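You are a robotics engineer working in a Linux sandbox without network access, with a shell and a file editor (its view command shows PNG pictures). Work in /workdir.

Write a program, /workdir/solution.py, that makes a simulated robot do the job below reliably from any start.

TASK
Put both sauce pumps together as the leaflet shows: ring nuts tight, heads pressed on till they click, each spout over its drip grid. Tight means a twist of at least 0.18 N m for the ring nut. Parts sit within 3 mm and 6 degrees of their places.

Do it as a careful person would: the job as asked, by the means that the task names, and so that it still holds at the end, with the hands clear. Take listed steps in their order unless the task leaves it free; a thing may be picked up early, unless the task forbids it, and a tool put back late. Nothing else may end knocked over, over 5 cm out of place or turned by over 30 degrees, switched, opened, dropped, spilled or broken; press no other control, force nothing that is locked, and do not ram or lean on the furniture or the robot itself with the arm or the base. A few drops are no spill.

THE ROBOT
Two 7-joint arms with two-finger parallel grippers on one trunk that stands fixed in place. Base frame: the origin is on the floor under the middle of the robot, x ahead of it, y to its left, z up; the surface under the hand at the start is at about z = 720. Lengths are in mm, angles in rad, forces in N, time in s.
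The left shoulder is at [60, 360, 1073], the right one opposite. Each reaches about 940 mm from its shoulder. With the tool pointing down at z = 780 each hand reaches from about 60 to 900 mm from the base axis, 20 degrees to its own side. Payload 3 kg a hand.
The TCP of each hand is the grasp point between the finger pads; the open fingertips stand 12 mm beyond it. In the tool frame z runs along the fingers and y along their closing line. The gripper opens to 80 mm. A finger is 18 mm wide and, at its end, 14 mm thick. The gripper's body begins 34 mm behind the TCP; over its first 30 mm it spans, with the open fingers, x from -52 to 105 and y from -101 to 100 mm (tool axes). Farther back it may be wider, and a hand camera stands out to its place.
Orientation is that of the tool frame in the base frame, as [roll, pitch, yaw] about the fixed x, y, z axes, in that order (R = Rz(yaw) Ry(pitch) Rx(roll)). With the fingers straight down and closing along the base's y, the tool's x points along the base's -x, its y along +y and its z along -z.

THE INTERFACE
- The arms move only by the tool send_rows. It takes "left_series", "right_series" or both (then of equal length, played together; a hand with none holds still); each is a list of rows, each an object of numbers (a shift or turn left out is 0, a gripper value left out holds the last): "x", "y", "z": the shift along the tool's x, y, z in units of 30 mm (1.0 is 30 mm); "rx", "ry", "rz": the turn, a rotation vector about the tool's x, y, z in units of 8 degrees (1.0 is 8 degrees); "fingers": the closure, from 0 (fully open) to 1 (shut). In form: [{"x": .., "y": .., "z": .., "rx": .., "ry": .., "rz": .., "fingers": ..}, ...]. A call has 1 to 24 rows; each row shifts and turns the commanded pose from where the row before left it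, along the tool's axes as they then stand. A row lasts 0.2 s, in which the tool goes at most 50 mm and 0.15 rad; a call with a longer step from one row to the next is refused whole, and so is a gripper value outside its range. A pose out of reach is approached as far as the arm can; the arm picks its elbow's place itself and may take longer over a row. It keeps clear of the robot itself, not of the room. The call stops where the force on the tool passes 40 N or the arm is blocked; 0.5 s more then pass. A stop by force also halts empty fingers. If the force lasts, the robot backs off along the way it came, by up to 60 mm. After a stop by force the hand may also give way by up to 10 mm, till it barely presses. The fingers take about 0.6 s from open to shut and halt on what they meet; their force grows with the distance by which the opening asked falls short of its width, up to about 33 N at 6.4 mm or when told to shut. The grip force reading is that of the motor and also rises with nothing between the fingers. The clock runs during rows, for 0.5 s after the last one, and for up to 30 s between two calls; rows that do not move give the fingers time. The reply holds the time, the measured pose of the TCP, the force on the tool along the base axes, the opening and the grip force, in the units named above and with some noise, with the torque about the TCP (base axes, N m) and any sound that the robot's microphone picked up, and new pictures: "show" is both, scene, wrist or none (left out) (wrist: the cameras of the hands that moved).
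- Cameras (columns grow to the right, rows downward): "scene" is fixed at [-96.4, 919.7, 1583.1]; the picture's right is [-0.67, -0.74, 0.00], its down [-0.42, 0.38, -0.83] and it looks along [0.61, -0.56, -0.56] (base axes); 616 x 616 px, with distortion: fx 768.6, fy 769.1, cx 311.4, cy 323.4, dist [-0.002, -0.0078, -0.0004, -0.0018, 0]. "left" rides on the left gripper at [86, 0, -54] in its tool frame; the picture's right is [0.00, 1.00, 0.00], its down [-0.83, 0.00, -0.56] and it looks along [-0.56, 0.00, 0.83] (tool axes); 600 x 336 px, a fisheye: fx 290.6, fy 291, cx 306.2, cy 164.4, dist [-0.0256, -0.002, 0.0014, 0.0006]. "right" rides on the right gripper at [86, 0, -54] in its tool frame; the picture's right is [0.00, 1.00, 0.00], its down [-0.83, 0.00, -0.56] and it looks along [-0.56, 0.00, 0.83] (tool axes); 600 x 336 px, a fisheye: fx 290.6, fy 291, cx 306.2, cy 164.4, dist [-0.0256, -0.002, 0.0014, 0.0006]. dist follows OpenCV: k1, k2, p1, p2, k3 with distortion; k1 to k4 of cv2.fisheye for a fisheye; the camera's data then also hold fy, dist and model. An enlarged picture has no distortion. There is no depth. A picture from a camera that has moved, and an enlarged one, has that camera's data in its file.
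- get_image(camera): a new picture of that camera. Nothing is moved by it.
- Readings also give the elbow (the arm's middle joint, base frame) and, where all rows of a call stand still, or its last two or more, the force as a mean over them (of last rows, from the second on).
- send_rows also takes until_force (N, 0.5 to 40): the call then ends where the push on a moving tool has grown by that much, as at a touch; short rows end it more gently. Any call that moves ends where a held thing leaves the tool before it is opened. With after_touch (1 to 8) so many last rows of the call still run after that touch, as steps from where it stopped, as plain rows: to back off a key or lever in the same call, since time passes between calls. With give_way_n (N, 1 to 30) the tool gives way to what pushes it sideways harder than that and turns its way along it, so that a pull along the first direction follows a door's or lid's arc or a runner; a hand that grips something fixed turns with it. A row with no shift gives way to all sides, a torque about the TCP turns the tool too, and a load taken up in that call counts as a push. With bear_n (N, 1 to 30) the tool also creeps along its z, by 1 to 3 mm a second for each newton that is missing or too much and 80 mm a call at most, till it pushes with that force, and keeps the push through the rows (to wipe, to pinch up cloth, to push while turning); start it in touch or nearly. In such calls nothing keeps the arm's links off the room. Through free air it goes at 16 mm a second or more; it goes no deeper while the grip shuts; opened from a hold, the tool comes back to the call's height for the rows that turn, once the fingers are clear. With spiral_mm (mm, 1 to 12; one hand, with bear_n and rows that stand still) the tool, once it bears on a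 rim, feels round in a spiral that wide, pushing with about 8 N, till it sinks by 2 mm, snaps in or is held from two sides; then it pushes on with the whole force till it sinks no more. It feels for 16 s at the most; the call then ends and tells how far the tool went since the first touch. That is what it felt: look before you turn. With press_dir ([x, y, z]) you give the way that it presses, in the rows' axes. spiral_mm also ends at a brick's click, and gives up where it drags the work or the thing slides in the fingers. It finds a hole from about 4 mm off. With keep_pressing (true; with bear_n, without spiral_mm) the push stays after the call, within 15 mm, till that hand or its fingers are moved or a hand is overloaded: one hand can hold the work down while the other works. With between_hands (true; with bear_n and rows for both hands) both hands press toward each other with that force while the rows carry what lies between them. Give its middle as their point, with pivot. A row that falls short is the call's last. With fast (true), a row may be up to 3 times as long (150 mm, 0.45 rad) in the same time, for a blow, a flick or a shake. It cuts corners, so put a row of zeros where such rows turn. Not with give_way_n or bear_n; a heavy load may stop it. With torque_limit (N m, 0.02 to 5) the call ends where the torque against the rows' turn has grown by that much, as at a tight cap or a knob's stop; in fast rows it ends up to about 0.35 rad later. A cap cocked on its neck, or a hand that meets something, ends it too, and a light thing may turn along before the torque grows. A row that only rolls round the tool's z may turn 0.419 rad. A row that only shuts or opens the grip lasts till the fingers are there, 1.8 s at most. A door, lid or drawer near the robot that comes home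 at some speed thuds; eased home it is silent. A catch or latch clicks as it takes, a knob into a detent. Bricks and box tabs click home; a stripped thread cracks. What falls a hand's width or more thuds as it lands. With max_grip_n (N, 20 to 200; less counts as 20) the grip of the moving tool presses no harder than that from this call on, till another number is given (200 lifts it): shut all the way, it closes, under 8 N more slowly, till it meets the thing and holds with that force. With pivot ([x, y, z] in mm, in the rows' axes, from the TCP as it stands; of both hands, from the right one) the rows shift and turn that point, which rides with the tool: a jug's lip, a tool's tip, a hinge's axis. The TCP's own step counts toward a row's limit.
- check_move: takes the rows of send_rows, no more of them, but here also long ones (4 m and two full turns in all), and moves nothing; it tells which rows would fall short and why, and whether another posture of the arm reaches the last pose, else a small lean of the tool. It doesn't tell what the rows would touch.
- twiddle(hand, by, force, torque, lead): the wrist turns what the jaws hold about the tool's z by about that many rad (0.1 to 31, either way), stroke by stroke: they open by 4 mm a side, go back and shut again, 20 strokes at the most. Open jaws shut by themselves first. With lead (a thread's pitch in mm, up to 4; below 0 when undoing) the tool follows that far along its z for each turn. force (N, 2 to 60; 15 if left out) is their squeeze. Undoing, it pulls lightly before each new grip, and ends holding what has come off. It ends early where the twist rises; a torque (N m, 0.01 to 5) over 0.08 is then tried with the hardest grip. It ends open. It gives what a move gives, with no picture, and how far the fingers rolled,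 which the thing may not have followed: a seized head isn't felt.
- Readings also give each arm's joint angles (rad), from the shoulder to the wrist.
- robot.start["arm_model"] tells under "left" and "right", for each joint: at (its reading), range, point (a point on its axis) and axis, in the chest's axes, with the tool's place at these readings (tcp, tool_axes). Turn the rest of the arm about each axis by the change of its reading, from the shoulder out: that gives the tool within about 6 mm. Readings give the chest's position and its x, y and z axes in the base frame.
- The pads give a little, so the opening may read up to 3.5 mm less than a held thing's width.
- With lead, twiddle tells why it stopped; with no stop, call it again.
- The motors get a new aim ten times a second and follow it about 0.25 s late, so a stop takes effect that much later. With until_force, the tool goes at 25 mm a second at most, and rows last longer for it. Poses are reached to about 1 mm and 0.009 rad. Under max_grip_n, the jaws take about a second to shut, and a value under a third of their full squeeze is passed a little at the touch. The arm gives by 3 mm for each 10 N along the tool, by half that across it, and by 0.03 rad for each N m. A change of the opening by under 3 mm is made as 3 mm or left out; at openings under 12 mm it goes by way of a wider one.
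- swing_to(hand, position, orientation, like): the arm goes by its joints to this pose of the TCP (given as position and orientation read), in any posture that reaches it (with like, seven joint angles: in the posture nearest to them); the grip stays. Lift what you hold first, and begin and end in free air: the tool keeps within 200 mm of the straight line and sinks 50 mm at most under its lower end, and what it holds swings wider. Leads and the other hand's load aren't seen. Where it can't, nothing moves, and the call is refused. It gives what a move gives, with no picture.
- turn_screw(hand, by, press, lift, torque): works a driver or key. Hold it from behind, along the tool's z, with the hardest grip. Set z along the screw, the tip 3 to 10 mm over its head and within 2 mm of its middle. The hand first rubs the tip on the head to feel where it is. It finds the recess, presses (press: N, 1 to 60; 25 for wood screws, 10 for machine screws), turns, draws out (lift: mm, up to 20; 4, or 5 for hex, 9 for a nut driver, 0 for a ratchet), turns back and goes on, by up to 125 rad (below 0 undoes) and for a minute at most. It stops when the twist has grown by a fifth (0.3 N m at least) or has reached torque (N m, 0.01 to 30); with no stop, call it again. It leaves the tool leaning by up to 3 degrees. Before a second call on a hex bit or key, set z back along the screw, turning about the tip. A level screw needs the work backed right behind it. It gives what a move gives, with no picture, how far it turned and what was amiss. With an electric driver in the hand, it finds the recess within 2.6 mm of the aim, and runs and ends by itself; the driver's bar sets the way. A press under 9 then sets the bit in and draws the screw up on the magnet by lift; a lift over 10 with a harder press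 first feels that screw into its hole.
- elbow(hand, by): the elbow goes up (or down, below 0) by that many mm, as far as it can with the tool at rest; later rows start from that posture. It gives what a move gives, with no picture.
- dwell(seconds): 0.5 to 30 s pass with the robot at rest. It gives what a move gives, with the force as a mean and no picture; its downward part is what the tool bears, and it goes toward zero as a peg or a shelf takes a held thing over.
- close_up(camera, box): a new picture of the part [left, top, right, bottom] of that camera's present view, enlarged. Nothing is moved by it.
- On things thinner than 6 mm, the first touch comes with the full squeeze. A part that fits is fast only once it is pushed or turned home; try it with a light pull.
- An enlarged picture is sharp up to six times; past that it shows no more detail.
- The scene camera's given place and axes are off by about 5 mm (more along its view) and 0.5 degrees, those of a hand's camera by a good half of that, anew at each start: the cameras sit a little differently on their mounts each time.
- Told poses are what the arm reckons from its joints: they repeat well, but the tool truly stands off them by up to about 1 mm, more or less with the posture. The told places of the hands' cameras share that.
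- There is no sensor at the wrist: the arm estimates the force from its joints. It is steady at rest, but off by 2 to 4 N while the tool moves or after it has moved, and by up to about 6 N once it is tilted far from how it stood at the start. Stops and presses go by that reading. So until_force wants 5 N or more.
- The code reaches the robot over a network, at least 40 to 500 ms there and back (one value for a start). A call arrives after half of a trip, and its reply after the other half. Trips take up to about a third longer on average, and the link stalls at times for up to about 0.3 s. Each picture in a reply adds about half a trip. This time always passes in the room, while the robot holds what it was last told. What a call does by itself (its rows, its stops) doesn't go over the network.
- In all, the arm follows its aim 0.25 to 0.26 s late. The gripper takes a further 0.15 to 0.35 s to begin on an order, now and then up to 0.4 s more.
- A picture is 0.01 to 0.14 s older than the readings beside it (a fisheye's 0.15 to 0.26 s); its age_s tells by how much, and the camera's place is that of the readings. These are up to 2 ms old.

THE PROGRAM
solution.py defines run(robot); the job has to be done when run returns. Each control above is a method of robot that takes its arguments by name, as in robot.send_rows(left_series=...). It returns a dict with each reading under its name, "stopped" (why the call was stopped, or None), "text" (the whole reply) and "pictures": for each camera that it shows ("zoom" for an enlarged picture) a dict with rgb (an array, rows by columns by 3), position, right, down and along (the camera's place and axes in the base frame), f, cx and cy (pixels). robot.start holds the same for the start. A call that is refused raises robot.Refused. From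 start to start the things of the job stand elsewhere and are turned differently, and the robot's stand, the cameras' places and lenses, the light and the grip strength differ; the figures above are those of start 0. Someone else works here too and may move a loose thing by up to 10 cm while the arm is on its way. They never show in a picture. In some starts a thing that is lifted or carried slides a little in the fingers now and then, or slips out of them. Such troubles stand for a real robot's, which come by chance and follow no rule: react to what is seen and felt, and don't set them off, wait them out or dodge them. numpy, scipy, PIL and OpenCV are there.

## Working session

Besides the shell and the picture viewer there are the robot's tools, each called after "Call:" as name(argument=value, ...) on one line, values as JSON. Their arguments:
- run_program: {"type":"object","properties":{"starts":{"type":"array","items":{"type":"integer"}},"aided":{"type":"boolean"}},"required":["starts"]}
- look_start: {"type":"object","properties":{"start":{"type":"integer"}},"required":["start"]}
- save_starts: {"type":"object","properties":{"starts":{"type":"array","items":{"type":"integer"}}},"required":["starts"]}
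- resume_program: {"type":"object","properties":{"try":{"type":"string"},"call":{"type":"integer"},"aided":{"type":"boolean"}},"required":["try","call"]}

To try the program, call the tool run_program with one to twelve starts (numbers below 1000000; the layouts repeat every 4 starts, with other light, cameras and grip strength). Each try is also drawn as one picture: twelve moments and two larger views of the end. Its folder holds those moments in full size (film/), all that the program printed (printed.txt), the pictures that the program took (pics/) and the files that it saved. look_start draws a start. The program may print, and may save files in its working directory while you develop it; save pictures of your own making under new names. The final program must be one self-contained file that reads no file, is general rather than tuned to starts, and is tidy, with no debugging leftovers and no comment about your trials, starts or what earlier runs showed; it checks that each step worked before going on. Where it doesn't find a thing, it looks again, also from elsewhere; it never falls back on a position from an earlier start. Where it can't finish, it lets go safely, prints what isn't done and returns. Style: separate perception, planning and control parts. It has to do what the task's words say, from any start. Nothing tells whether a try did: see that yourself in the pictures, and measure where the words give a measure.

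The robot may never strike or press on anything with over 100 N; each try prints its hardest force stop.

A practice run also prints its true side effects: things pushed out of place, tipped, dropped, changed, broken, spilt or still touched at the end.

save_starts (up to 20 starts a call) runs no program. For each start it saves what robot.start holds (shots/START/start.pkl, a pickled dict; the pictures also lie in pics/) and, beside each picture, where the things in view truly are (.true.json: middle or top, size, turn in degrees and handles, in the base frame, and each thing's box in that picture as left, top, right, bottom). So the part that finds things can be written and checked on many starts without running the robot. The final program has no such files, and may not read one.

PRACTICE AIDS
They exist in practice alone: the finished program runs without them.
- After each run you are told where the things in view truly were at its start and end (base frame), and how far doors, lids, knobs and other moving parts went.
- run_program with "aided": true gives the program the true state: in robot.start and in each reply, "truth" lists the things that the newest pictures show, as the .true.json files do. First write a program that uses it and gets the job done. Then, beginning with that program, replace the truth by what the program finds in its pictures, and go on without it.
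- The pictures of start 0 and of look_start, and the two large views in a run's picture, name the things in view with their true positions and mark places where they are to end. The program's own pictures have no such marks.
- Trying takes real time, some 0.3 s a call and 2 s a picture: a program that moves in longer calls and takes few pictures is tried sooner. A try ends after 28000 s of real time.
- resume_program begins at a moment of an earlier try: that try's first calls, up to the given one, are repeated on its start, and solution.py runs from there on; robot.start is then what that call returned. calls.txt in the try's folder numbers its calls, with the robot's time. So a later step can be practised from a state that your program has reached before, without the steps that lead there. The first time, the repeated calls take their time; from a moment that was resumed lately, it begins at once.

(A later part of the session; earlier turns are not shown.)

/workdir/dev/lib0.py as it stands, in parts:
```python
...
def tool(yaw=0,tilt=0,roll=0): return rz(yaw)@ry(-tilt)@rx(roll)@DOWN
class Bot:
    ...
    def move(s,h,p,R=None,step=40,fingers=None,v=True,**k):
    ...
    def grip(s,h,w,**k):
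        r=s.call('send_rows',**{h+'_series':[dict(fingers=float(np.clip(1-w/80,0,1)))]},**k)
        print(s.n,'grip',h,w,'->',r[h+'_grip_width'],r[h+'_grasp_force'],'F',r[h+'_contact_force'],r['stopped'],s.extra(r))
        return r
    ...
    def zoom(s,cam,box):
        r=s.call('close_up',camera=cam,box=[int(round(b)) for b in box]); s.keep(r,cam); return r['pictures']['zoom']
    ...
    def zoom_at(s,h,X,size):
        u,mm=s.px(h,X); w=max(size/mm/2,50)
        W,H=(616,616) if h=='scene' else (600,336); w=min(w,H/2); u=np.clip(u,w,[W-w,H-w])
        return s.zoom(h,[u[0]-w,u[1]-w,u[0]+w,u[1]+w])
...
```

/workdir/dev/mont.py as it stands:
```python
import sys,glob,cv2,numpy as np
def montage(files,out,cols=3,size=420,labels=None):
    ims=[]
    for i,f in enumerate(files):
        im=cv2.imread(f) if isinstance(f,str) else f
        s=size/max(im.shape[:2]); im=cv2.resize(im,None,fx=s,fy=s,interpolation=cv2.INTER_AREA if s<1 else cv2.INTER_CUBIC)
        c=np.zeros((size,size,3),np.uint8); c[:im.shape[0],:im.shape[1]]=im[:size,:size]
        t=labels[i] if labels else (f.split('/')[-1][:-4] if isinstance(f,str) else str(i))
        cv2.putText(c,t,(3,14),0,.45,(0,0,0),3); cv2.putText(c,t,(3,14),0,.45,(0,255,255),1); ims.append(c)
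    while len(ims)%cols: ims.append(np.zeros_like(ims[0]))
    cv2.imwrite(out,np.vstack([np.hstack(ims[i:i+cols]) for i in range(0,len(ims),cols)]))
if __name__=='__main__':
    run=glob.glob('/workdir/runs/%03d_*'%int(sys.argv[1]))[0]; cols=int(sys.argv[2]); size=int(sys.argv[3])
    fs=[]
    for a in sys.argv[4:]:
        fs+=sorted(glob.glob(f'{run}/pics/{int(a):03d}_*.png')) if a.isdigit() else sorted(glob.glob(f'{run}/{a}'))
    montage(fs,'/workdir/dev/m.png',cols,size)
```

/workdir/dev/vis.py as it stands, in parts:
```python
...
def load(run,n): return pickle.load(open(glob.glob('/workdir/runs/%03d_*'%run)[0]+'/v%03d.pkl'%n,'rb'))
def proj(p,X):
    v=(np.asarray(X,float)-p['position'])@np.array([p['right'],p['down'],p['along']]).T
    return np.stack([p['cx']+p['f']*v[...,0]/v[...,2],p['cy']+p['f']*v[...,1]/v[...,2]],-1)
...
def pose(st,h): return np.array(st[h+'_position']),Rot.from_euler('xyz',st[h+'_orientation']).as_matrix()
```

View /workdir/dev/m.png

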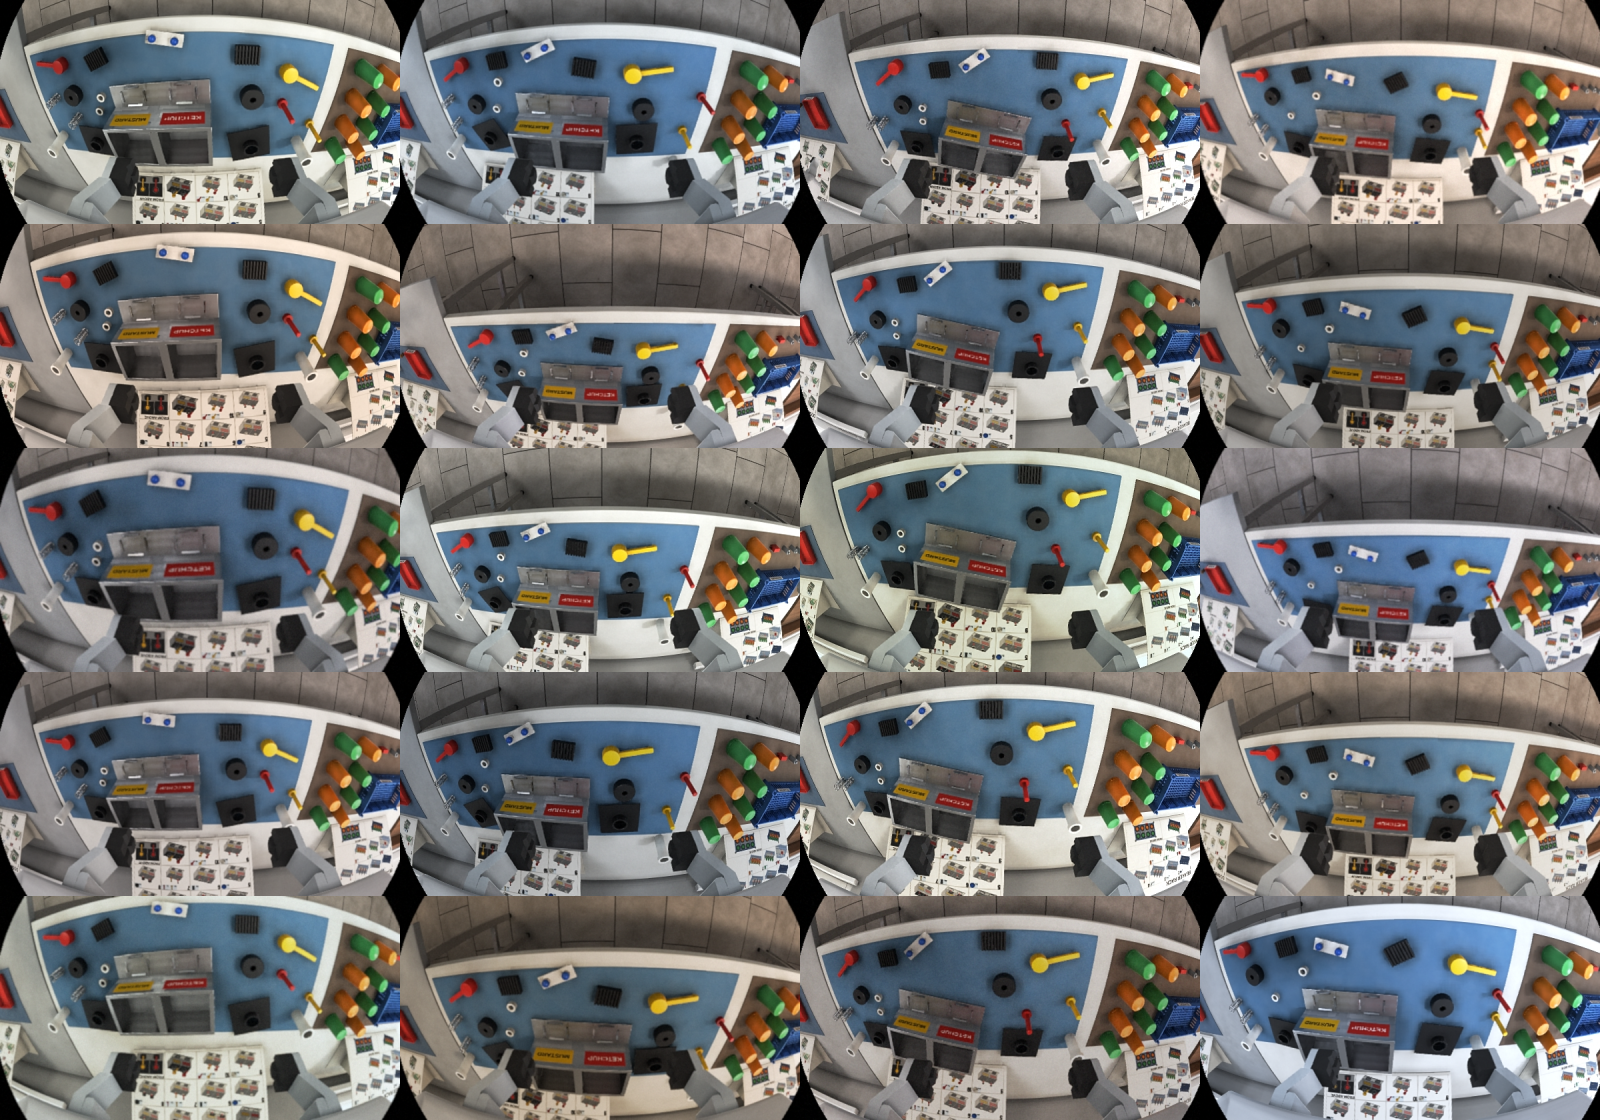

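```bash
mkdir -p /workdir/src; cd /workdir/src; cat > a_geometry.py <<'E'
import math
from collections import namedtuple

import cv2
import numpy as np
from scipy import ndimage
from scipy.spatial.transform import Rotation

# ======================================================================================
# GEOMETRY
# ======================================================================================

UP = np.array([0.0, 0.0, 1.0])


def unit(vector):
    return vector / (np.linalg.norm(vector, axis=-1, keepdims=True) + 1e-12)


def rotation(vector):
    """The matrix of a rotation vector (rad)."""
    return Rotation.from_rotvec(vector).as_matrix()


def rotation_vector(matrix):
    return Rotation.from_matrix(matrix).as_rotvec()


def about(axis, degrees):
    """The matrix of a turn about the x, y or z axis."""
    return rotation(np.eye(3)["xyz".index(axis)] * math.radians(degrees))


def wrap(degrees, period=360.0):
    return (degrees + period / 2) % period - period / 2


def swing(source, target):
    """The smallest rotation that takes one direction to another."""
    axis = np.cross(source, target)
    return rotation(unit(axis) * math.atan2(np.linalg.norm(axis), np.dot(source, target)))


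class Pose:
    """A rigid placement: position p and rotation matrix R."""

    def __init__(self, p=(0, 0, 0), R=None):
        self.p = np.array(p, float)
        self.R = np.eye(3) if R is None else np.array(R, float)

    def __matmul__(self, other):
        return Pose(self.p + self.R @ other.p, self.R @ other.R)

    def inverse(self):
        return Pose(-self.R.T @ self.p, self.R.T)

    def apply(self, points):
        return np.asarray(points, float) @ self.R.T + self.p

    def local(self, points):
        return (np.asarray(points, float) - self.p) @ self.R

    def shifted(self, shift):
        return Pose(self.p + shift, self.R)

    def raised(self, height):
        return self.shifted(UP * height)

    def turned(self, matrix, pivot):
        return Pose(pivot + matrix @ (self.p - pivot), matrix @ self.R)

    def towards(self, other, share):
        turn = rotation_vector(self.R.T @ other.R)
        return Pose(self.p + share * (other.p - self.p), self.R @ rotation(share * turn))

    def distance(self, other):
        return float(np.linalg.norm(self.p - other.p))

    def angle(self, other):
        return math.degrees(np.linalg.norm(rotation_vector(self.R.T @ other.R)))

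    @property
    def axis(self):
        return self.R[:, 2]

    @property
    def yaw(self):
        return math.degrees(math.atan2(self.R[1, 0], self.R[0, 0]))

    @property
    def lean(self):
        return math.degrees(math.acos(np.clip(self.R[2, 2], -1, 1)))


class Box:
    """A solid block, given by its spans along x, y and z."""

    def __init__(self, x, y, z):
        self.low, self.high = np.sort(np.array([x, y, z], float), axis=1).T

    def distance(self, points):
        beyond = np.maximum(self.low - points, points - self.high)
        return np.linalg.norm(np.maximum(beyond, 0), axis=-1) + np.minimum(beyond.max(-1), 0)

    def blocks(self, points, rays):
        """Whether the rays from the points pass through the solid."""
        rays = np.where(np.abs(rays) < 1e-9, 1e-9, rays)
        a, b = (self.low + 0.1 - points) / rays, (self.high - 0.1 - points) / rays
        return np.maximum(a, b).min(-1) > np.maximum(np.minimum(a, b).max(-1), 0) + 0.1

    def skin(self, spacing):
        ticks = [np.linspace(a, b, int((b - a) / spacing) + 2) for a, b in zip(self.low, self.high)]
        grid = np.stack(np.meshgrid(*ticks), -1).reshape(-1, 3)
        return grid[self.distance(grid) > -1e-6]


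class Tube:
    """A solid or bored cylinder along z."""

    def __init__(self, radius, z, bore=0.0, x=0.0, y=0.0):
        self.radius, self.z, self.bore, self.centre = radius, z, bore, np.array([x, y])

    def distance(self, points):
        side = np.linalg.norm(points[..., :2] - self.centre, axis=-1) - self.radius
        end = np.maximum(self.z[0] - points[..., 2], points[..., 2] - self.z[1])
        return np.hypot(np.maximum(side, 0), np.maximum(end, 0)) + np.minimum(np.maximum(side, end), 0)

    def blocks(self, points, rays):
        climb = np.where(np.abs(rays[:, 2]) < 1e-9, 1e-9, rays[:, 2])
        a, b = (self.z[0] + 0.1 - points[:, 2]) / climb, (self.z[1] - 0.1 - points[:, 2]) / climb
        first, last = np.maximum(np.minimum(a, b), 0), np.maximum(a, b)
        offset, flat = points[:, :2] - self.centre, rays[:, :2]
        speed = (flat ** 2).sum(1) + 1e-12
        nearest = -(offset * flat).sum(1) / speed
        miss = (offset ** 2).sum(1) - nearest ** 2 * speed

        def within(radius):
            half = np.sqrt(np.maximum(radius ** 2 - miss, 0) / speed)
            return np.maximum(np.minimum(last, nearest + half) - np.maximum(first, nearest - half), 0)

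        return within(self.radius - 0.1) - within(self.bore + 0.1 if self.bore else 0) > 0.1

    def skin(self, spacing):
        heights = np.linspace(*self.z, int((self.z[1] - self.z[0]) / spacing) + 2)
        hoops = [(self.radius, z) for z in heights]
        hoops += [(r, z) for z in self.z for r in np.arange(self.bore, self.radius - 1, spacing)]
        points = []
        for radius, z in hoops:
            count = int(2 * math.pi * radius / spacing) + (6 if radius else 1)
            angles = np.arange(count) * 2 * math.pi / count
            points.append(np.c_[radius * np.cos(angles), radius * np.sin(angles), np.full(count, z)])
        return np.vstack(points) + np.append(self.centre, 0)


class Shape:
    """A rigid body: the solids that it fills and the edges that a camera sees of it."""

    def __init__(self, solids):
        self.solids = solids
        self.rings, self.walls, self.lines, self.spheres = [], [], [], []
        self._skins = {}

    def ring(self, radius, z, weight=1.0, x=0.0, y=0.0):
        self.rings.append((np.array([x, y, z], float), radius, weight))
        return self

    def wall(self, radius, z, weight=1.0, x=0.0, y=0.0):
        self.walls.append((np.array([x, y], float), radius, z, weight))
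        return self

    def line(self, start, end, weight=1.0):
        self.lines.append((np.array(start, float), np.array(end, float), weight))
        return self

    def loop(self, corners, weight=1.0):
        for start, end in zip(corners, corners[1:] + corners[:1]):
            self.line(start, end, weight)
        return self

    def rectangle(self, x, y, z, weight=1.0):
        return self.loop([(x[0], y[0], z), (x[1], y[0], z), (x[1], y[1], z), (x[0], y[1], z)], weight)

    def sphere(self, radius, z):
        self.spheres.append((np.array([0, 0, z], float), radius))
        return self

    def distance(self, points):
        return np.min([solid.distance(points) for solid in self.solids], axis=0)

    def blocks(self, points, eye):
        rays = unit(eye - points)
        return np.any([solid.blocks(points, rays) for solid in self.solids], axis=0)

    def skin(self, spacing=5.0):
        """Points on the body's outer surface."""
        if spacing not in self._skins:
            points = np.vstack([solid.skin(spacing) for solid in self.solids])
            self._skins[spacing] = points[self.distance(points) > -0.3]
        return self._skins[spacing]

    def edges(self, eye, spacing):
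        """Points, tangents and weights of the edges, with the outlines as they fall for this eye."""
        pieces = []

        def add_line(start, end, weight):
            count = max(int(np.linalg.norm(end - start) / spacing), 1)
            shares = (np.arange(count)[:, None] + 0.5) / count
            pieces.append((start + shares * (end - start), np.tile(unit(end - start), (count, 1)), weight))

        def add_ring(centre, radius, u, v, weight):
            count = max(int(2 * math.pi * radius / spacing), 12)
            angles = np.arange(count)[:, None] * 2 * math.pi / count
            cos, sin = np.cos(angles), np.sin(angles)
            pieces.append((centre + radius * (cos * u + sin * v), cos * v - sin * u, weight))

        for centre, radius, weight in self.rings:
            add_ring(centre, radius, *np.eye(3)[:2], weight)
        for start, end, weight in self.lines:
            add_line(start, end, weight)
        for centre, radius, z, weight in self.walls:
            sight = eye[:2] - centre
            spread = math.acos(min(radius / (np.linalg.norm(sight) + 1e-9), 1))
            for angle in math.atan2(sight[1], sight[0]) + np.array([-spread, spread]):
                foot = centre + radius * np.array([math.cos(angle), math.sin(angle)])
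                add_line(np.append(foot, z[0]), np.append(foot, z[1]), weight)
        for centre, radius in self.spheres:
            sight, share = unit(eye - centre), radius / np.linalg.norm(eye - centre)
            u = unit(np.cross(sight, [0.1, 1.0, 0.2]))
            add_ring(centre + sight * radius * share, radius * math.sqrt(1 - share ** 2), u, np.cross(sight, u), 1.0)
        points, tangents, weights = zip(*pieces)
        return np.vstack(points), np.vstack(tangents), np.repeat(weights, [len(p) for p in points])
E
cat > c_vision.py <<'E'
# ======================================================================================
# PERCEPTION
# ======================================================================================

Fit = namedtuple("Fit", "support count spread")


class Body:
    """Something with a shape and a pose."""

    def __init__(self, shape, pose):
        self.shape, self.pose = shape, pose


def sample(image, pixels):
    """The image's values at an array of (column, row) places, interpolated."""
    flat = pixels.reshape(-1, 2).astype(np.float32)
    padded = np.zeros((-(-max(len(flat), 1) // 1024) * 1024, 2), np.float32)
    padded[:len(flat)] = flat
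    values = cv2.remap(image, padded.reshape(-1, 1024, 2), None, cv2.INTER_LINEAR, borderMode=cv2.BORDER_REPLICATE)
    return values.reshape(len(padded), -1)[:len(flat)].reshape(pixels.shape[:-1] + image.shape[2:])


class View:
    """A hand camera's picture and how points of the room fall in it.

    mount is the camera's offset from its told pose, shared by all views of that camera;
    fingers are the bodies of the hand that stand in the picture."""

    def __init__(self, picture, mount, fingers=()):
        self.rgb = np.asarray(picture["rgb"])
        axes = np.array([picture["right"], picture["down"], picture["along"]], float).T
        self.told = Pose(picture["position"], Rotation.from_matrix(axes).as_matrix())
        self.mount, self.fingers = mount, list(fingers)
        self.focal = np.array([picture["f"], picture.get("fy", picture["f"])], float)
        self.centre = np.array([picture["cx"], picture["cy"]], float)
        self.fisheye = picture["dist"] if picture.get("model") == "fisheye" else None
        self.size = np.array(self.rgb.shape[1::-1])
        self.tone = cv2.GaussianBlur(np.sqrt(self.rgb.astype(np.float32) / 255 + 0.01), (0, 0), 0.9)
        self._fields = {}

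    @property
    def camera(self):
        return self.told @ self.mount

    def project(self, points):
        local = self.camera.local(points)
        if self.fisheye is None:
            return self.centre + self.focal * local[..., :2] / np.maximum(local[..., 2:], 1.0)
        off_axis = np.linalg.norm(local[..., :2], axis=-1, keepdims=True) + 1e-9
        angle = np.minimum(np.arctan2(off_axis, local[..., 2:]), 1.6)
        bent = angle * np.polyval(list(self.fisheye[::-1]) + [1.0], angle ** 2)
        return self.centre + self.focal * bent * local[..., :2] / off_axis

    def inside(self, pixels, margin=3):
        within = ((pixels >= margin) & (pixels <= self.size - 1 - margin)).all(-1)
        if self.fisheye is not None:
            within &= np.linalg.norm((pixels - self.centre) / self.focal, axis=-1) < 0.95
        return within

    def scale(self, point):
        """Pixels to the millimetre at a point."""
        return self.focal[0] / np.linalg.norm(point - self.camera.p)

    def sees(self, points, bodies):
        """Which of the points lie in the picture and behind none of the bodies."""
        eye = self.camera.p
        seen = self.inside(self.project(points))
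        for body in list(bodies) + self.fingers:
            if seen.any():
                seen[seen] = ~body.shape.blocks(body.pose.local(points[seen]), body.pose.local(eye))
        return seen

    def edges(self, body, others, spacing):
        """The body's visible edge points, with their tangents and weights."""
        points, tangents, weights = body.shape.edges(body.pose.local(self.camera.p), spacing)
        points, tangents = body.pose.apply(points), tangents @ body.pose.R.T
        seen = self.sees(points, [body] + [other for other in others if other is not body])
        return points[seen], tangents[seen], weights[seen]

    def normals(self, points, tangents):
        along = unit(self.project(points + 0.1 * tangents) - self.project(points))
        return np.stack([-along[..., 1], along[..., 0]], -1)

    def field(self, blur):
        """The direction of the edges at each pixel, as a doubled angle; faint edges give short vectors."""
        blur = max(round(blur * 2) / 2, 0.5)
        if blur not in self._fields:
            dx, dy = (cv2.Sobel(self.tone, cv2.CV_32F, *order, scale=0.125) for order in ((1, 0), (0, 1)))
            field = np.dstack([(dx * dx - dy * dy).mean(2), 2 * (dx * dy).mean(2)])
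            field = cv2.GaussianBlur(field, (0, 0), 0.8)
            field /= np.linalg.norm(field, axis=2, keepdims=True) + FAINT_EDGE ** 2
            self._fields[blur] = cv2.GaussianBlur(field, (0, 0), blur) * math.sqrt(1 + (blur / 2.5) ** 2)
        return self._fields[blur]

    def agreement(self, points, tangents, shifts, blur):
        """For each shift of the edge points, how well each lies on an edge of its own direction."""
        normals = self.normals(points, tangents)
        doubled = np.c_[normals[:, 0] ** 2 - normals[:, 1] ** 2, 2 * normals[:, 0] * normals[:, 1]]
        pixels = self.project(points + shifts[:, None])
        return (sample(self.field(blur), pixels) * doubled).sum(-1) * self.inside(pixels)

    def nearest_edges(self, pixels, normals, reach):
        """Along each normal, the offset of the likeliest edge within reach, and its strength (0 to 1)."""
        steps = np.arange(-math.ceil(reach) - 2, math.ceil(reach) + 2.1, 0.5)
        line = pixels[:, None] + steps[:, None] * normals[:, None]
        sideways = (normals[:, ::-1] * [1.5, -1.5])[:, None]
        tones = sum(sample(self.tone, line + k * sideways) for k in (-1, 0, 1)) / 3
        slope = np.sqrt(((tones[:, 2:] - tones[:, :-2]) ** 2).mean(-1))
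        before, here, after, steps = slope[:, :-2], slope[:, 1:-1], slope[:, 2:], steps[2:-2]
        strength = here ** 2 / (here ** 2 + FAINT_EDGE ** 2) * ((here >= before) & (here > after))
        best = np.argmax(strength * here ** 0.25 * np.exp(-(steps / reach) ** 2), axis=1)
        pick = np.arange(len(pixels)), best
        curve = np.minimum(before[pick] - 2 * here[pick] + after[pick], -1e-9)
        return steps[best] + 0.25 * np.clip((before[pick] - after[pick]) / curve, -2, 2), strength[pick]

    def misfit(self, points, tangents, weights, reach):
        """How far (mm) the edge points lie from the picture's edges, and along which directions."""
        pixels, normals = self.project(points), self.normals(points, tangents)
        slopes = np.stack([((self.project(points + 0.1 * e) - pixels) * normals).sum(1) for e in np.eye(3)], 1) / 0.1
        scale = np.linalg.norm(slopes, axis=1)
        reach_px = max(reach * np.median(scale), 1.5)
        offsets, strength = self.nearest_edges(pixels, normals, reach_px)
        trust = strength / (1 + (offsets / (0.4 * reach_px)) ** 2)
        precision = weights * trust / (0.1 ** 2 + (0.5 / scale) ** 2)
        support = np.average(strength * (np.abs(offsets) < max(0.3 * np.median(scale), 1.2)), weights=weights)
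        return offsets / scale, slopes / scale[:, None], precision, support


FAINT_EDGE = 0.004


def leverage(points, directions, origin):
    """How a small shift and turn about origin move the points along the directions."""
    return np.c_[directions, np.cross(points - origin, directions)]


def nudged(pose, step):
    return Pose(pose.p + step[:3], rotation(step[3:]) @ pose.R)


def looseness(shift, rise, lean, yaw):
    """The spread (mm, degrees) that a fit allows to a pose, as weights for its six freedoms."""
    return 1 / np.maximum(np.r_[shift, shift, rise, np.radians([lean, lean, yaw])], 1e-6) ** 2


def refine(body, views, others, prior, reaches=(1.2, 0.8, 0.5, 0.35, 0.3), anchor=None, frame=None):
    """Moves the body onto the edges in the views; prior holds it near the anchor, in the frame's axes."""
    anchor = anchor or body.pose
    axes = np.kron(np.eye(2), np.eye(3) if frame is None else frame)
    stiffness = axes @ np.diag(prior) @ axes.T
    fit = Fit(0.0, 0, np.inf)
    for reach in reaches:
        offset = np.r_[body.pose.p - anchor.p, rotation_vector(body.pose.R @ anchor.R.T)]
        matrix, pull = stiffness.copy(), -stiffness @ offset
        supports, counts = [], []
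        for view in views:
            points, tangents, weights = view.edges(body, others, max(4 / view.scale(body.pose.p), 0.6))
            if len(points) >= 8:
                gaps, directions, precision, support = view.misfit(points, tangents, weights, reach)
                rows = leverage(points, directions, body.pose.p)
                matrix += 0.2 * rows.T @ (rows * precision[:, None])
                pull += 0.2 * rows.T @ (gaps * precision)
                supports.append(support)
                counts.append(len(points))
        if not counts:
            return Fit(0.0, 0, np.inf)
        body.pose = nudged(body.pose, np.linalg.solve(matrix, pull))
        spread = math.sqrt(np.linalg.eigvalsh(np.linalg.inv(matrix)[:3, :3])[-1])
        fit = Fit(float(np.average(supports, weights=counts)), sum(counts), spread)
    return fit


def lattice(*spans, step):
    """All shifts within the half spans along x, y and z."""
    ticks = [np.arange(-int(span / step), int(span / step) + 1) * step for span in spans]
    return np.stack(np.meshgrid(*ticks), -1).reshape(-1, 3)


def edge_scores(body, views, others, shifts, tolerance):
    """For each shift of the body, the mean agreement of its edges with the views."""
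    total, weight = np.zeros(len(shifts)), 1e-9
    for view in views:
        scale = view.scale(body.pose.p)
        points, tangents, weights = view.edges(body, others, max(5 / scale, 1.5))
        if len(points) >= 8:
            keep = slice(None, None, len(points) // 160 + 1)
            total += view.agreement(points[keep], tangents[keep], shifts, 0.5 * tolerance * scale) @ weights[keep]
            weight += weights[keep].sum()
    return total / weight


def search(body, views, others, shifts, tolerance, turns=(np.eye(3),), pivot=None):
    """Puts the body at the best of the given shifts and turns, and returns its score."""
    pivot = body.pose.p if pivot is None else pivot
    trials = []
    for turn in turns:
        trial = Body(body.shape, body.pose.turned(turn, pivot))
        scores = edge_scores(trial, views, [other for other in others if other is not body], shifts, tolerance)
        trials.append((scores.max(), trial.pose.shifted(shifts[scores.argmax()])))
    score, body.pose = max(trials, key=lambda trial: trial[0])
    return float(score)
E
cd ../dev; cat > dims.py <<'E'
# development: parametric models whose dimensions are fitted
exec(open('/workdir/src/a_geometry.py').read()); exec(open('/workdir/src/c_vision.py').read())
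from vis import load
from mont import montage
def station(W=116,H=92,xf=-27,xb=87,xa=-87,za=3,t=9,m=9,l0=13,l1=103,lz0=38,lz1=78):
    s=Shape([Box((xa,xf+1),(-W,W),(0,za)),Box((xf,xf+t),(-W,W),(0,H)),Box((xb-t,xb),(-W,W),(0,H)),Box((xf,xb),(-m,m),(0,H)),Box((xf,xb),(W-t,W),(0,H)),Box((xf,xb),(-W,-W+t),(0,H))])
    s.rectangle((xf,xb),(-W,W),H)
    s.line((xa,-W,za),(xa,W,za))
    for g in(-1,1):
        s.rectangle((xf+t,xb-t),(g*m,g*(W-t)),H)
        s.line((xa,g*W,za),(xf,g*W,za)); s.line((xf,g*W,za),(xf,g*W,H))
        s.loop([(xf-.2,g*l0,lz0),(xf-.2,g*l1,lz0),(xf-.2,g*l1,lz1),(xf-.2,g*l0,lz1)])
    return s
def draw(view,bodies,others=(),scale=1,color=(0,255,0),spacing=None):
    im=cv2.resize(view.rgb[...,::-1].copy(),None,fx=scale,fy=scale,interpolation=cv2.INTER_CUBIC)
    for b in bodies:
        P,T,w=view.edges(b,others,spacing or 5/view.scale(b.pose.p))
        for u in view.project(P):
            u=(u+.5)*scale-.5; cv2.circle(im,(int(u[0]*16),int(u[1]*16)),10,color,-1,cv2.LINE_AA,4)
    return im
def bundle(items,views,mounts,reaches,verbose=True,viewsig=(.3,.03)):
    """items: dict(body,factory,dims,free,prior,views)"""
    for reach in reaches:
        idx=0; 
        for m in mounts: m.ix=idx; idx+=6
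        for v in views: v.ix=idx; idx+=6; v.__dict__.setdefault('told0',v.told)
        dimix={}
        for it in items:
            it['ix']=idx; idx+=6; it.setdefault('anchor',it['body'].pose)
            for k in it['free']:
                if (id(it['dims']),k) not in dimix: dimix[id(it['dims']),k]=idx; idx+=1
        A=np.zeros((idx,idx)); b=np.zeros(idx)
        def pri(i,w,off): A[range(i,i+len(w)),range(i,i+len(w))]+=w; b[i:i+len(w)]-=w*off
        for m in mounts: pri(m.ix,looseness(2.5,3.5,.3,.3),np.r_[m.p,rotation_vector(m.R)])
        for v in views: pri(v.ix,looseness(viewsig[0],viewsig[0],viewsig[1],viewsig[1]),np.r_[v.told.p-v.told0.p,rotation_vector(v.told.R@v.told0.R.T)])
        for i in dimix.values(): A[i,i]+=.3
        sup=[]
        for it in items:
            B=it['body']; B.shape=it['factory'](**it['dims'])
            pri(it['ix'],it['prior'],np.r_[B.pose.p-it['anchor'].p,rotation_vector(B.pose.R@it['anchor'].R.T)])
            for v in it['views']:
                sp=max(4/v.scale(B.pose.p),.5)*1.0137; eye=B.pose.local(v.camera.p)
                P0,T,w=B.shape.edges(eye,sp); P=B.pose.apply(P0); T=T@B.pose.R.T
                seen=v.sees(P,[o['body'] for o in items]+list(it.get('occl',[])))
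                if seen.sum()<8: continue
                g,D,pr,s=v.misfit(P[seen],T[seen],w[seen],reach); sup.append(round(float(s),2))
                J=np.zeros((len(g),idx)); J[:,it['ix']:it['ix']+6]=leverage(P[seen],D,B.pose.p)
                L=-leverage(P[seen],D,v.camera.p); J[:,v.ix:v.ix+6]=L
                J[:,v.mount.ix:v.mount.ix+6]=L@np.kron(np.eye(2),v.told.R)
                for k in it['free']:
                    for e in(1e-4,-1e-4):
                        P1=it['factory'](**{**it['dims'],k:it['dims'][k]+e}).edges(eye,sp)[0]
                        if len(P1)==len(P0): J[:,dimix[id(it['dims']),k]]=(((P1-P0)[seen]@B.pose.R.T)*D).sum(1)/e; break
                A+=.2*J.T@(J*pr[:,None]); b+=.2*J.T@(g*pr)
        x=np.linalg.solve(A,b); C=np.sqrt(np.diag(np.linalg.inv(A)))
        for m in mounts: q=nudged(m,x[m.ix:m.ix+6]); m.p,m.R=q.p,q.R
        for v in views: v.told=nudged(v.told,x[v.ix:v.ix+6])
        done=set()
        for it in items:
            it['body'].pose=nudged(it['body'].pose,x[it['ix']:it['ix']+6])
            for k in it['free']:
                if (id(it['dims']),k) not in done: it['dims'][k]+=x[dimix[id(it['dims']),k]]; done.add((id(it['dims']),k))
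    if verbose:
        print('support',sup)
        for m in mounts: print('mount',m.p,np.degrees(rotation_vector(m.R)),'sd',C[m.ix:m.ix+3])
        for it in items:
            print(it['factory'].__name__,it['body'].pose.p,round(it['body'].pose.yaw,2),round(it['body'].pose.lean,2),' '.join(f"{k}={it['dims'][k]:.2f}({C[dimix[id(it['dims']),k]]:.2f})" for k in it['free']))
import inspect
def defaults(f): return {k:float(v.default) for k,v in inspect.signature(f).parameters.items()}
E
cat > t1.py <<'E'
exec(open('dims.py').read())
mL=Pose()
V={n:View(load(6,n)['pic'],mL) for n in [18,19,20,23,24]}
B=Body(station(),Pose([767,184,723],about('z',3)))
for v in V.values():
    b=Body(B.shape,B.pose); print(search(b,[v],[],lattice(6,4,5,step=1),1),b.pose.p); print(refine(b,[v],[],looseness(3,3,.1,1)),b.pose.p,b.pose.yaw)
d=defaults(station)
it=dict(body=B,factory=station,dims=d,free=[],prior=looseness(.3,.05,.01,.3),views=list(V.values()))
bundle([it],list(V.values()),[mL],[4,4,3,3,2,2,1.5,1.5])
it['free']=[k for k in d if k not in('W','xb')]
bundle([it],list(V.values()),[mL],[3,3,2,2,1.5,1.5,1,1,.7,.5,.5,.5])
montage([draw(V[n],[B],scale=1.3) for n in [18,20,23,24]],'m.png',2,780)
E
python3 t1.py
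```

```text
0.9543699162936874 [763. 185. 718.]
Fit(support=0.8069758069174631, count=875, spread=0.1531406617816658) [762.75 184.68 718.01] 2.849308817911
0.9551743303679683 [764. 185. 718.]
Fit(support=0.7366958899958427, count=578, spread=0.4271612128536695) [763.6  185.09 718.65] 2.8282416979308906
0.942768152762598 [764. 185. 718.]
Fit(support=0.8680623578070437, count=824, spread=0.20847102848394675) [764.09 184.65 718.1 ] 2.7127838211095368
0.9130685266127233 [766. 185. 718.]
Fit(support=0.7728753747946439, count=935, spread=0.15244302783130276) [766.56 185.33 716.79] 3.1137693750232214
0.9905832290660788 [766. 185. 720.]
Fit(support=0.8936007524743402, count=326, spread=0.29433756868802446) [765.76 184.68 719.63] 2.8150548420116945
support [0.51, 0.34, 0.34, 0.63, 0.41]
mount [ -3.88 -13.2   -3.94] [-2.7   0.43 -0.05] sd [0.51 0.32 0.23]
station [768.67 184.07 723.  ] 3.43 0.01 
support [0.81, 0.7, 0.75, 0.77, 0.82]
mount [-0.83 -3.91 -3.52] [-1.38  0.01 -0.15] sd [0.49 0.52 0.43]
station [766.94 184.01 723.  ] 3.01 0.0 H=91.92(0.47) xf=-21.30(0.09) xa=-85.42(0.10) za=5.44(0.46) t=9.04(0.04) m=9.10(0.03) l0=13.40(0.06) l1=105.39(0.09) lz0=33.74(0.47) lz1=73.03(0.48)
```

View /workdir/dev/m.png

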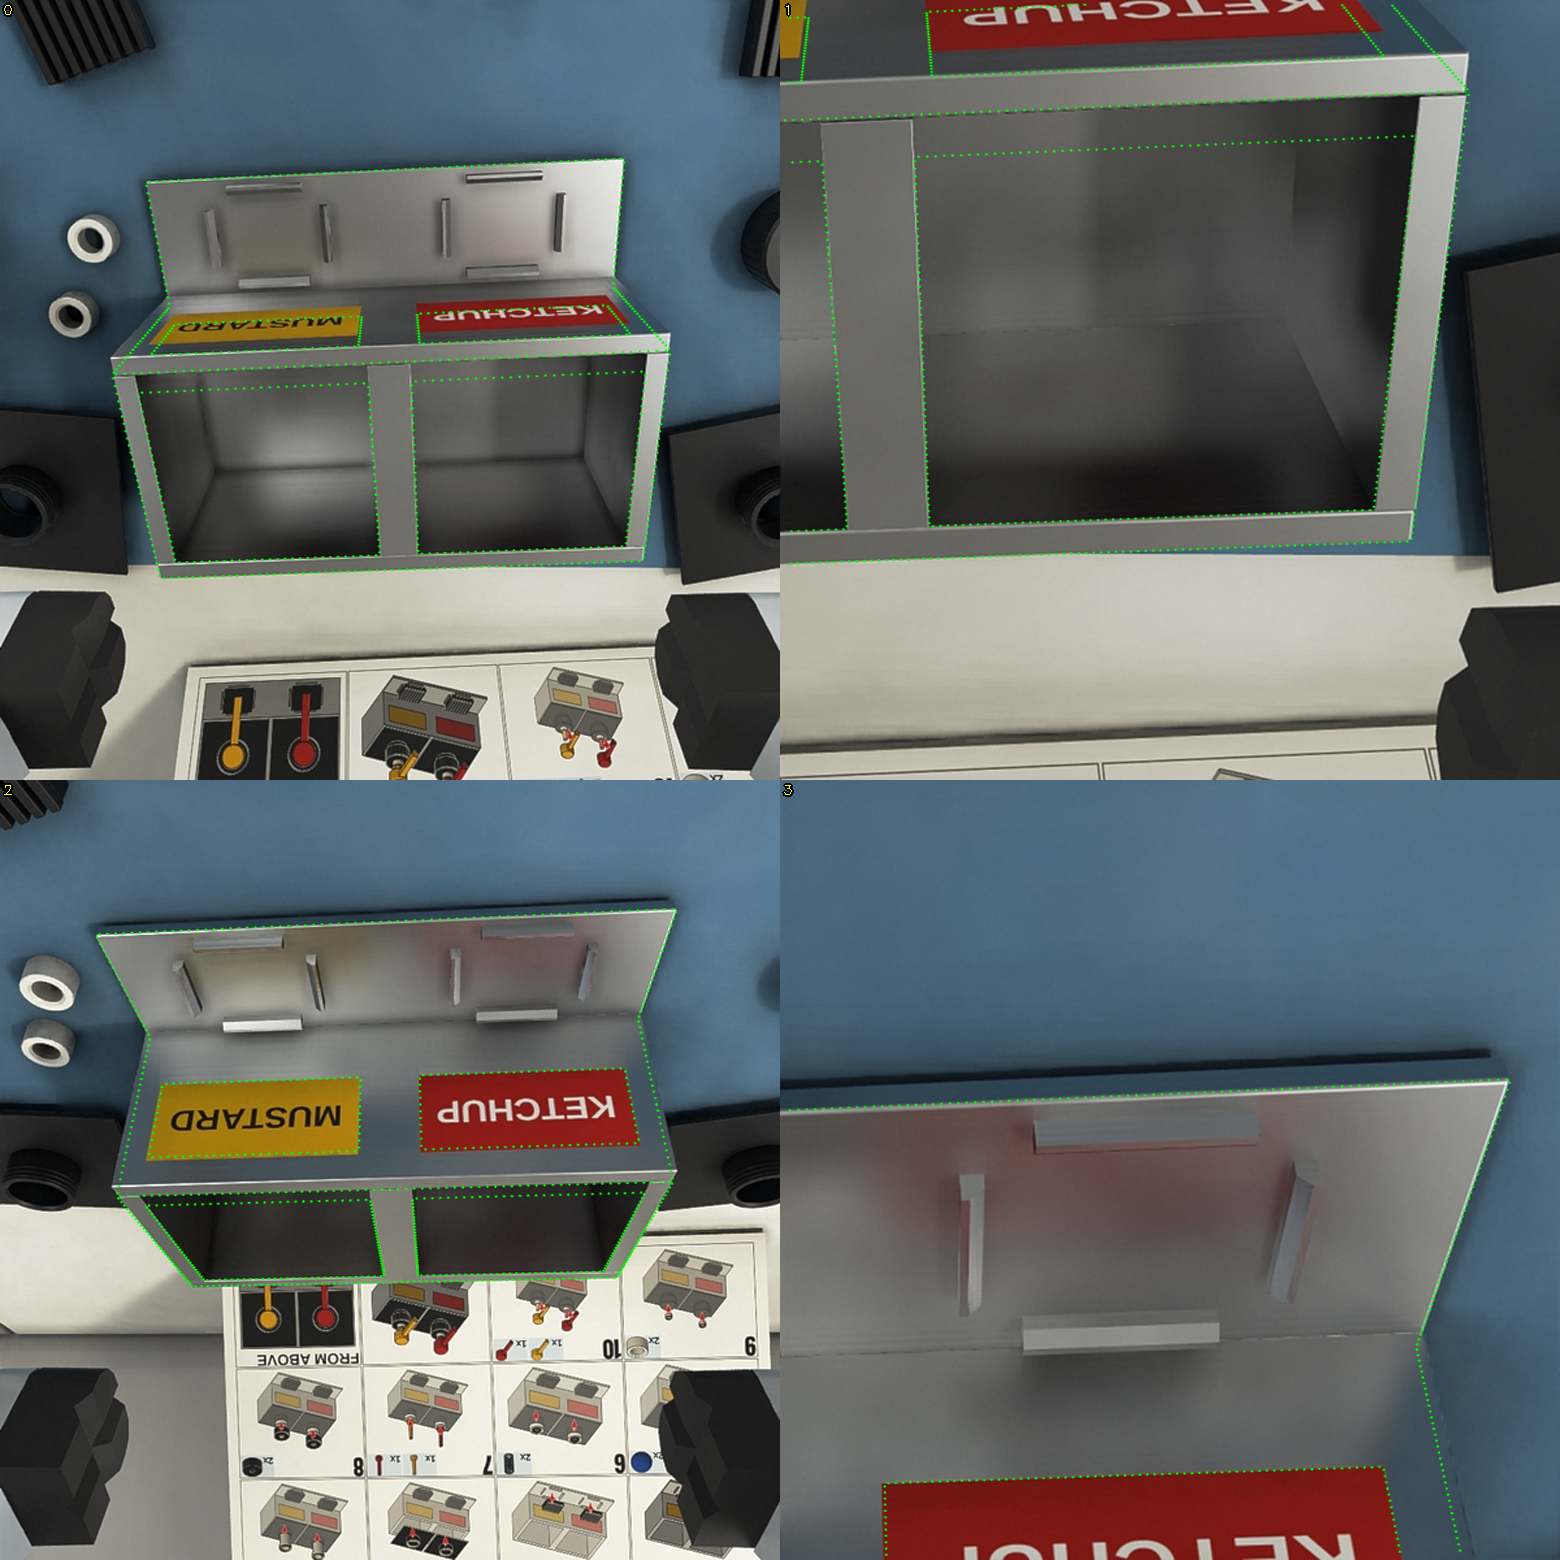

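```bash
cd /workdir/dev; cat > ex3.py <<'E'
def run(robot):
    b=Bot(robot)
    b.move('right',[450,-400,1050],tool(0,0))
    S=[767,184,780]
    for yaw,tilt,d in [(0,-20,300),(0,5,300),(0,30,320),(45,20,300),(50,-10,300),(-45,-10,300),(-50,20,300),(-90,10,300)]:
        b.view('left',S,d,yaw,tilt); time.sleep(.3); b.zoom_at('left',S,290); print('station',b.n)
    b.view('left',S,320,0,0)
    for w in (80,40,12):
        b.grip('left',w); time.sleep(.3); b.zoom('left',[306-max(w*2,60),216,306+max(w*2,60),336]); print('fingers',b.n)
    b.grip('left',80)
    for name,X,s,d in [('lid',[864,407,738],160,240),('barrel',[858,547,769],120,230),('plunger',[733,469,762],100,230),('nut',[714,388,736],80,220),('head',[655,485,735],140,230),('grid',[618,369,730],80,200),('ball',[586,205,735],100,200),('collar',[735,25,729],75,260),('spring',[711,-128,748],70,240)]:
        base=-35 if X[1]<100 else 0
        for yaw,tilt in [(-40,10),(0,-10 if X[0]<800 and X[1]>100 else 5),(40 if base==0 else 20,20)]:
            b.view('left',X,d+(20 if tilt>15 else 0),yaw+base,tilt); time.sleep(.3); b.zoom_at('left',X,s); print(name,b.n)
        p,R=b.pose('left'); b.move('left',[p[0]-10,p[1],960],tool(base,10))
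    print('\n'*1500)
E
cat lib0.py ex3.py > ../solution.py
```

```text
(no output)
```

Call:
run_program(starts=[0])

```text
start 0: the program ran to its end; ended at 108 s after 88 calls; force stops 0; side effects: none; picture: runs/008_start0/film.png
truly, at the start (base frame, mm): sauce station middle [767.0, 184.0, 769.0], turned -87.0 degrees; drip grid middle [618.0, 369.0, 730.0], turned -89.0 degrees; pump lid middle [864.0, 407.0, 738.0], turned -76.0 degrees; pump barrel middle [858.0, 547.0, 769.0], turned -106.0 degrees; valve ball middle [590.0, 227.0, 738.0], turned -100.0 degrees; spring middle [775.0, -67.0, 748.0], turned -104.0 degrees; plunger middle [733.0, 469.0, 762.0], turned -91.0 degrees; portion collar middle [755.0, 16.0, 729.0], turned -83.0 degrees; drip grid middle [617.0, 45.0, 730.0], turned -71.0 degrees; pump lid middle [866.0, -31.0, 738.0], turned -95.0 degrees; pump barrel middle [853.0, -172.0, 769.0], turned -101.0 degrees; valve ball middle [582.0, 184.0, 738.0], turned -100.0 degrees; spring middle [711.0, -128.0, 748.0], turned -108.0 degrees; plunger middle [796.0, 568.0, 762.0], turned -99.0 degrees; portion collar middle [715.0, 33.0, 729.0], turned -85.0 degrees; ring nut middle [714.0, 388.0, 736.0], turned -116.0 degrees
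truly, at the end (base frame, mm): sauce station middle [767.0, 184.0, 769.0], turned -87.0 degrees; drip grid middle [618.0, 369.0, 730.0], turned -89.0 degrees; pump lid middle [864.0, 407.0, 738.0], turned -76.0 degrees; pump barrel middle [858.0, 547.0, 769.0], turned -106.0 degrees; valve ball middle [590.0, 227.0, 738.0], turned -100.0 degrees; spring middle [775.0, -67.0, 748.0], turned -104.0 degrees; plunger middle [733.0, 469.0, 762.0], turned -91.0 degrees; portion collar middle [755.0, 16.0, 729.0], turned -83.0 degrees; drip grid middle [617.0, 45.0, 730.0], turned -71.0 degrees; pump lid middle [866.0, -31.0, 738.0], turned -95.0 degrees; pump barrel middle [853.0, -172.0, 769.0], turned -101.0 degrees; valve ball middle [582.0, 184.0, 738.0], turned -100.0 degrees; spring middle [711.0, -128.0, 748.0], turned -108.0 degrees; plunger middle [796.0, 568.0, 762.0], turned -99.0 degrees; portion collar middle [715.0, 33.0, 729.0], turned -85.0 degrees; ring nut middle [714.0, 388.0, 736.0], turned -116.0 degrees
7  0.16 -0.12] F [-0.4, 0.5, -0.1] w 79.9 None t 100.9 
82 move left [692.07 -57.34 881.91] err [-8.07 10.44  6.19] [0.2  0.03 3.81] F [-1.8, 1.1, -0.1] w 79.9 None t 102.7 left hand out of reach, approached as far as the arm can: row 6 (row 6: joint 1 at its end (1 is at the shoulder); short by 15.0 mm and 0.07 rad)
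spring 83
84 move left [660.87 -92.9  887.77] err [23.23 46.3   0.53] [ -3.81  -3.04 -34.96] F [-1.3, 0.9, -0.5] w 79.9 None t 103.8 left hand out of reach, approached as far as the arm can: row 1 (row 1: joint 1 at its end (1 is at the shoulder); short by 10.0 mm and 0.105 rad)
spring 85
86 move left [603.3  -99.14 878.88] err [0.6  0.34 0.42] [-0.03 -0.23  0.31] F [-0.6, 1.7, 0.9] w 79.9 None t 106.3 
spring 87
88 move left [593.9 -98.8 960. ] err [  3.5   0.4 -24.1] [-1.21 -2.52  5.75] F [-0.6, 1.1, -0.2] w 79.9 None t 107.9 left hand out of reach, approached as far as the arm can: row 3 (row 3: joint 1 at its end (1 is at the shoulder); short by 4.0 mm and 0.017 rad)
```

```bash
cd /workdir/dev; grep -v move ../runs/008_start0/printed.txt | grep -v '^$' | grep -v grip | tr '\n' ';'; echo; grep -c "out of reach" ../runs/008_start0/printed.txt; python3 - <<'E'
from vis import *
import os
for f in sorted(glob.glob('../runs/008_start0/v*.pkl')):
    a=pickle.load(open(f,'rb')); s=a['state']; p,R=pose(s,'left')
    print(a['n'],p,np.array(s['left_joint angles']),s['left_elbow'])
E
```

```text
station 3;station 5;station 7;station 9;station 11;station 13;station 15;station 17;fingers 20;fingers 22;fingers 24;lid 27;lid 29;lid 31;barrel 34;barrel 36;barrel 38;plunger 41;plunger 43;plunger 45;nut 48;nut 50;nut 52;head 55;head 57;head 59;grid 62;grid 64;grid 66;ball 69;ball 71;ball 73;collar 76;collar 78;collar 80;spring 83;spring 85;spring 87;
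3
3 [756.1 184.4 990.7] [0.2  1.05 0.08 0.58 0.02 1.84 0.25] [368.0, 292.9, 1158.0]
5 [667.7 183.8 965.7] [ 0.23  0.33  0.06  1.94 -0.07  0.79  0.34] [233.0, 314.0, 1346.3]
7 [579.8 183.5 915.8] [ 0.67  0.2  -0.45  2.44 -0.98  0.04  1.22] [187.0, 304.0, 1368.8]
9 [665.9  83.2 934.4] [ 0.72  0.48 -0.25  1.82 -0.32  0.79  1.51] [237.1, 233.1, 1316.0]
11 [736.8 147.5 985.8] [ 0.32  0.63 -0.07  1.37  0.21  1.22  1.05] [301.0, 285.9, 1281.0]
13 [733.6 217.8 986.1] [ 0.16  0.61  0.1   1.39 -0.15  1.3  -0.5 ] [302.9, 313.0, 1286.0]
15 [673.4 293.8 934. ] [-0.19  0.31  0.28  2.13  0.35  0.49 -1.1 ] [232.0, 370.0, 1349.9]
17 [768.2 298.9 956.8] [-0.17  0.63  0.28  1.49  0.02  1.03 -1.52] [310.1, 379.9, 1282.0]
20 [673.5 183.9 990.6] [ 0.24  0.35  0.04  1.81 -0.02  0.98  0.29] [239.2, 312.9, 1341.8]
22 [673.5 183.9 990.6] [ 0.24  0.35  0.04  1.81 -0.02  0.98  0.29] [239.2, 312.9, 1341.8]
24 [673.5 183.9 990.6] [ 0.24  0.35  0.04  1.81 -0.02  0.98  0.29] [239.2, 312.9, 1341.8]
27 [807.4 455.5 873.6] [-0.25  0.81  0.13  1.41  0.05  0.81 -0.89] [339.0, 419.1, 1232.2]
29 [802.9 406.6 877. ] [-0.01  0.78 -0.07  1.43  0.07  0.84 -0.1 ] [341.1, 369.1, 1239.1]
31 [778.6 335.2 870.1] [ 0.41  0.71 -0.39  1.72  0.    0.51  0.84] [315.2, 284.0, 1262.8]
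34 [808.5 588.8 897.1] [-0.37  0.9   0.07  1.17  0.11  0.98 -1.08] [340.9, 461.8, 1204.9]
36 [801.6 548.6 901.3] [-0.18  0.83 -0.11  1.28  0.13  0.95 -0.32] [341.9, 420.0, 1226.1]
38 [779.2 481.1 893.7] [ 0.23  0.69 -0.42  1.72  0.12  0.5   0.54] [320.0, 335.0, 1269.0]
41 [682.4 510.9 888.3] [-0.3   0.47  0.04  1.95  0.21  0.62 -1.12] [267.0, 420.0, 1318.0]
43 [714.1 468.4 903.6] [-0.03  0.64 -0.16  1.57  0.07  1.12 -0.2 ] [312.9, 380.0, 1279.2]
45 [653.6 402.3 887.2] [ 0.44  0.38 -0.49  2.25 -0.15  0.29  0.84] [242.9, 317.1, 1340.1]
48 [667.8 425.9 856.1] [-0.13  0.46  0.01  2.07  0.25  0.52 -1.03] [273.1, 387.0, 1319.1]
50 [699.2 388.3 868.4] [ 0.16  0.62 -0.24  1.7   0.15  1.   -0.13] [309.1, 339.0, 1283.1]
52 [640.8 326.4 855.1] [ 0.72  0.47 -0.61  2.27 -0.    0.25  0.89] [243.9, 262.0, 1324.0]
55 [605.4 527.5 862.2] [-0.09  0.37 -0.21  2.2   0.46  0.52 -1.38] [247.0, 395.0, 1338.2]
57 [636.1 485.8 876.8] [ 0.24  0.52 -0.47  1.92  0.23  0.95 -0.35] [283.0, 345.0, 1310.9]
59 [575.7 418.5 859.8] [ 0.76  0.36 -0.78  2.51  0.21  0.11  0.55] [221.0, 285.9, 1347.0]
62 [583.3 397.2 835.3] [ 0.41  0.37 -0.44  2.35  0.73  0.41 -1.36] [243.3, 319.0, 1340.0]
64 [611.1 369.3 844.4] [ 0.68  0.57 -0.72  2.05  0.48  0.89 -0.33] [267.8, 260.9, 1305.0]
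66 [558.1 318.7 837.2] [ 1.21  0.55 -0.91  2.49  0.73  0.16  0.41] [194.0, 189.0, 1317.1]
69 [551.7 234.3 840.5] [ 2.38 -0.48 -2.26  2.42 -0.79  0.37  0.09] [244.1, 446.0, 1329.0]
71 [579.4 204.2 849.9] [ 2.55 -0.62 -2.25  2.09 -0.56  0.9   0.66] [284.0, 432.1, 1300.0]
73 [525.4 155.5 842.8] [ 2.79 -0.41 -2.37  2.36 -1.17  0.64  2.08] [248.2, 367.0, 1340.0]
76 [711.9 109.6 876.7] [ 2.65 -1.03 -2.08  1.63 -0.89  0.95 -0.51] [352.0, 435.0, 1200.0]
78 [674.6  67.7 883.6] [ 2.76 -0.92 -2.14  1.7  -0.92  0.96  0.35] [343.1, 398.0, 1231.1]
80 [611.6  58.3 872.2] [ 2.65 -0.8  -2.11  2.04 -1.34  0.67  1.12] [318.0, 418.8, 1263.9]
83 [684.  -46.9 888.1] [ 2.86 -1.53 -1.61  1.39 -1.5   1.38 -0.14] [386.1, 369.1, 1083.2]
85 [684.1 -46.6 888.3] [ 2.86 -1.53 -1.61  1.39 -1.5   1.37 -0.12] [385.9, 370.0, 1083.8]
87 [603.9 -98.8 879.3] [ 2.85 -1.44 -1.69  1.71 -1.79  1.3   1.22] [385.0, 370.1, 1105.1]
```

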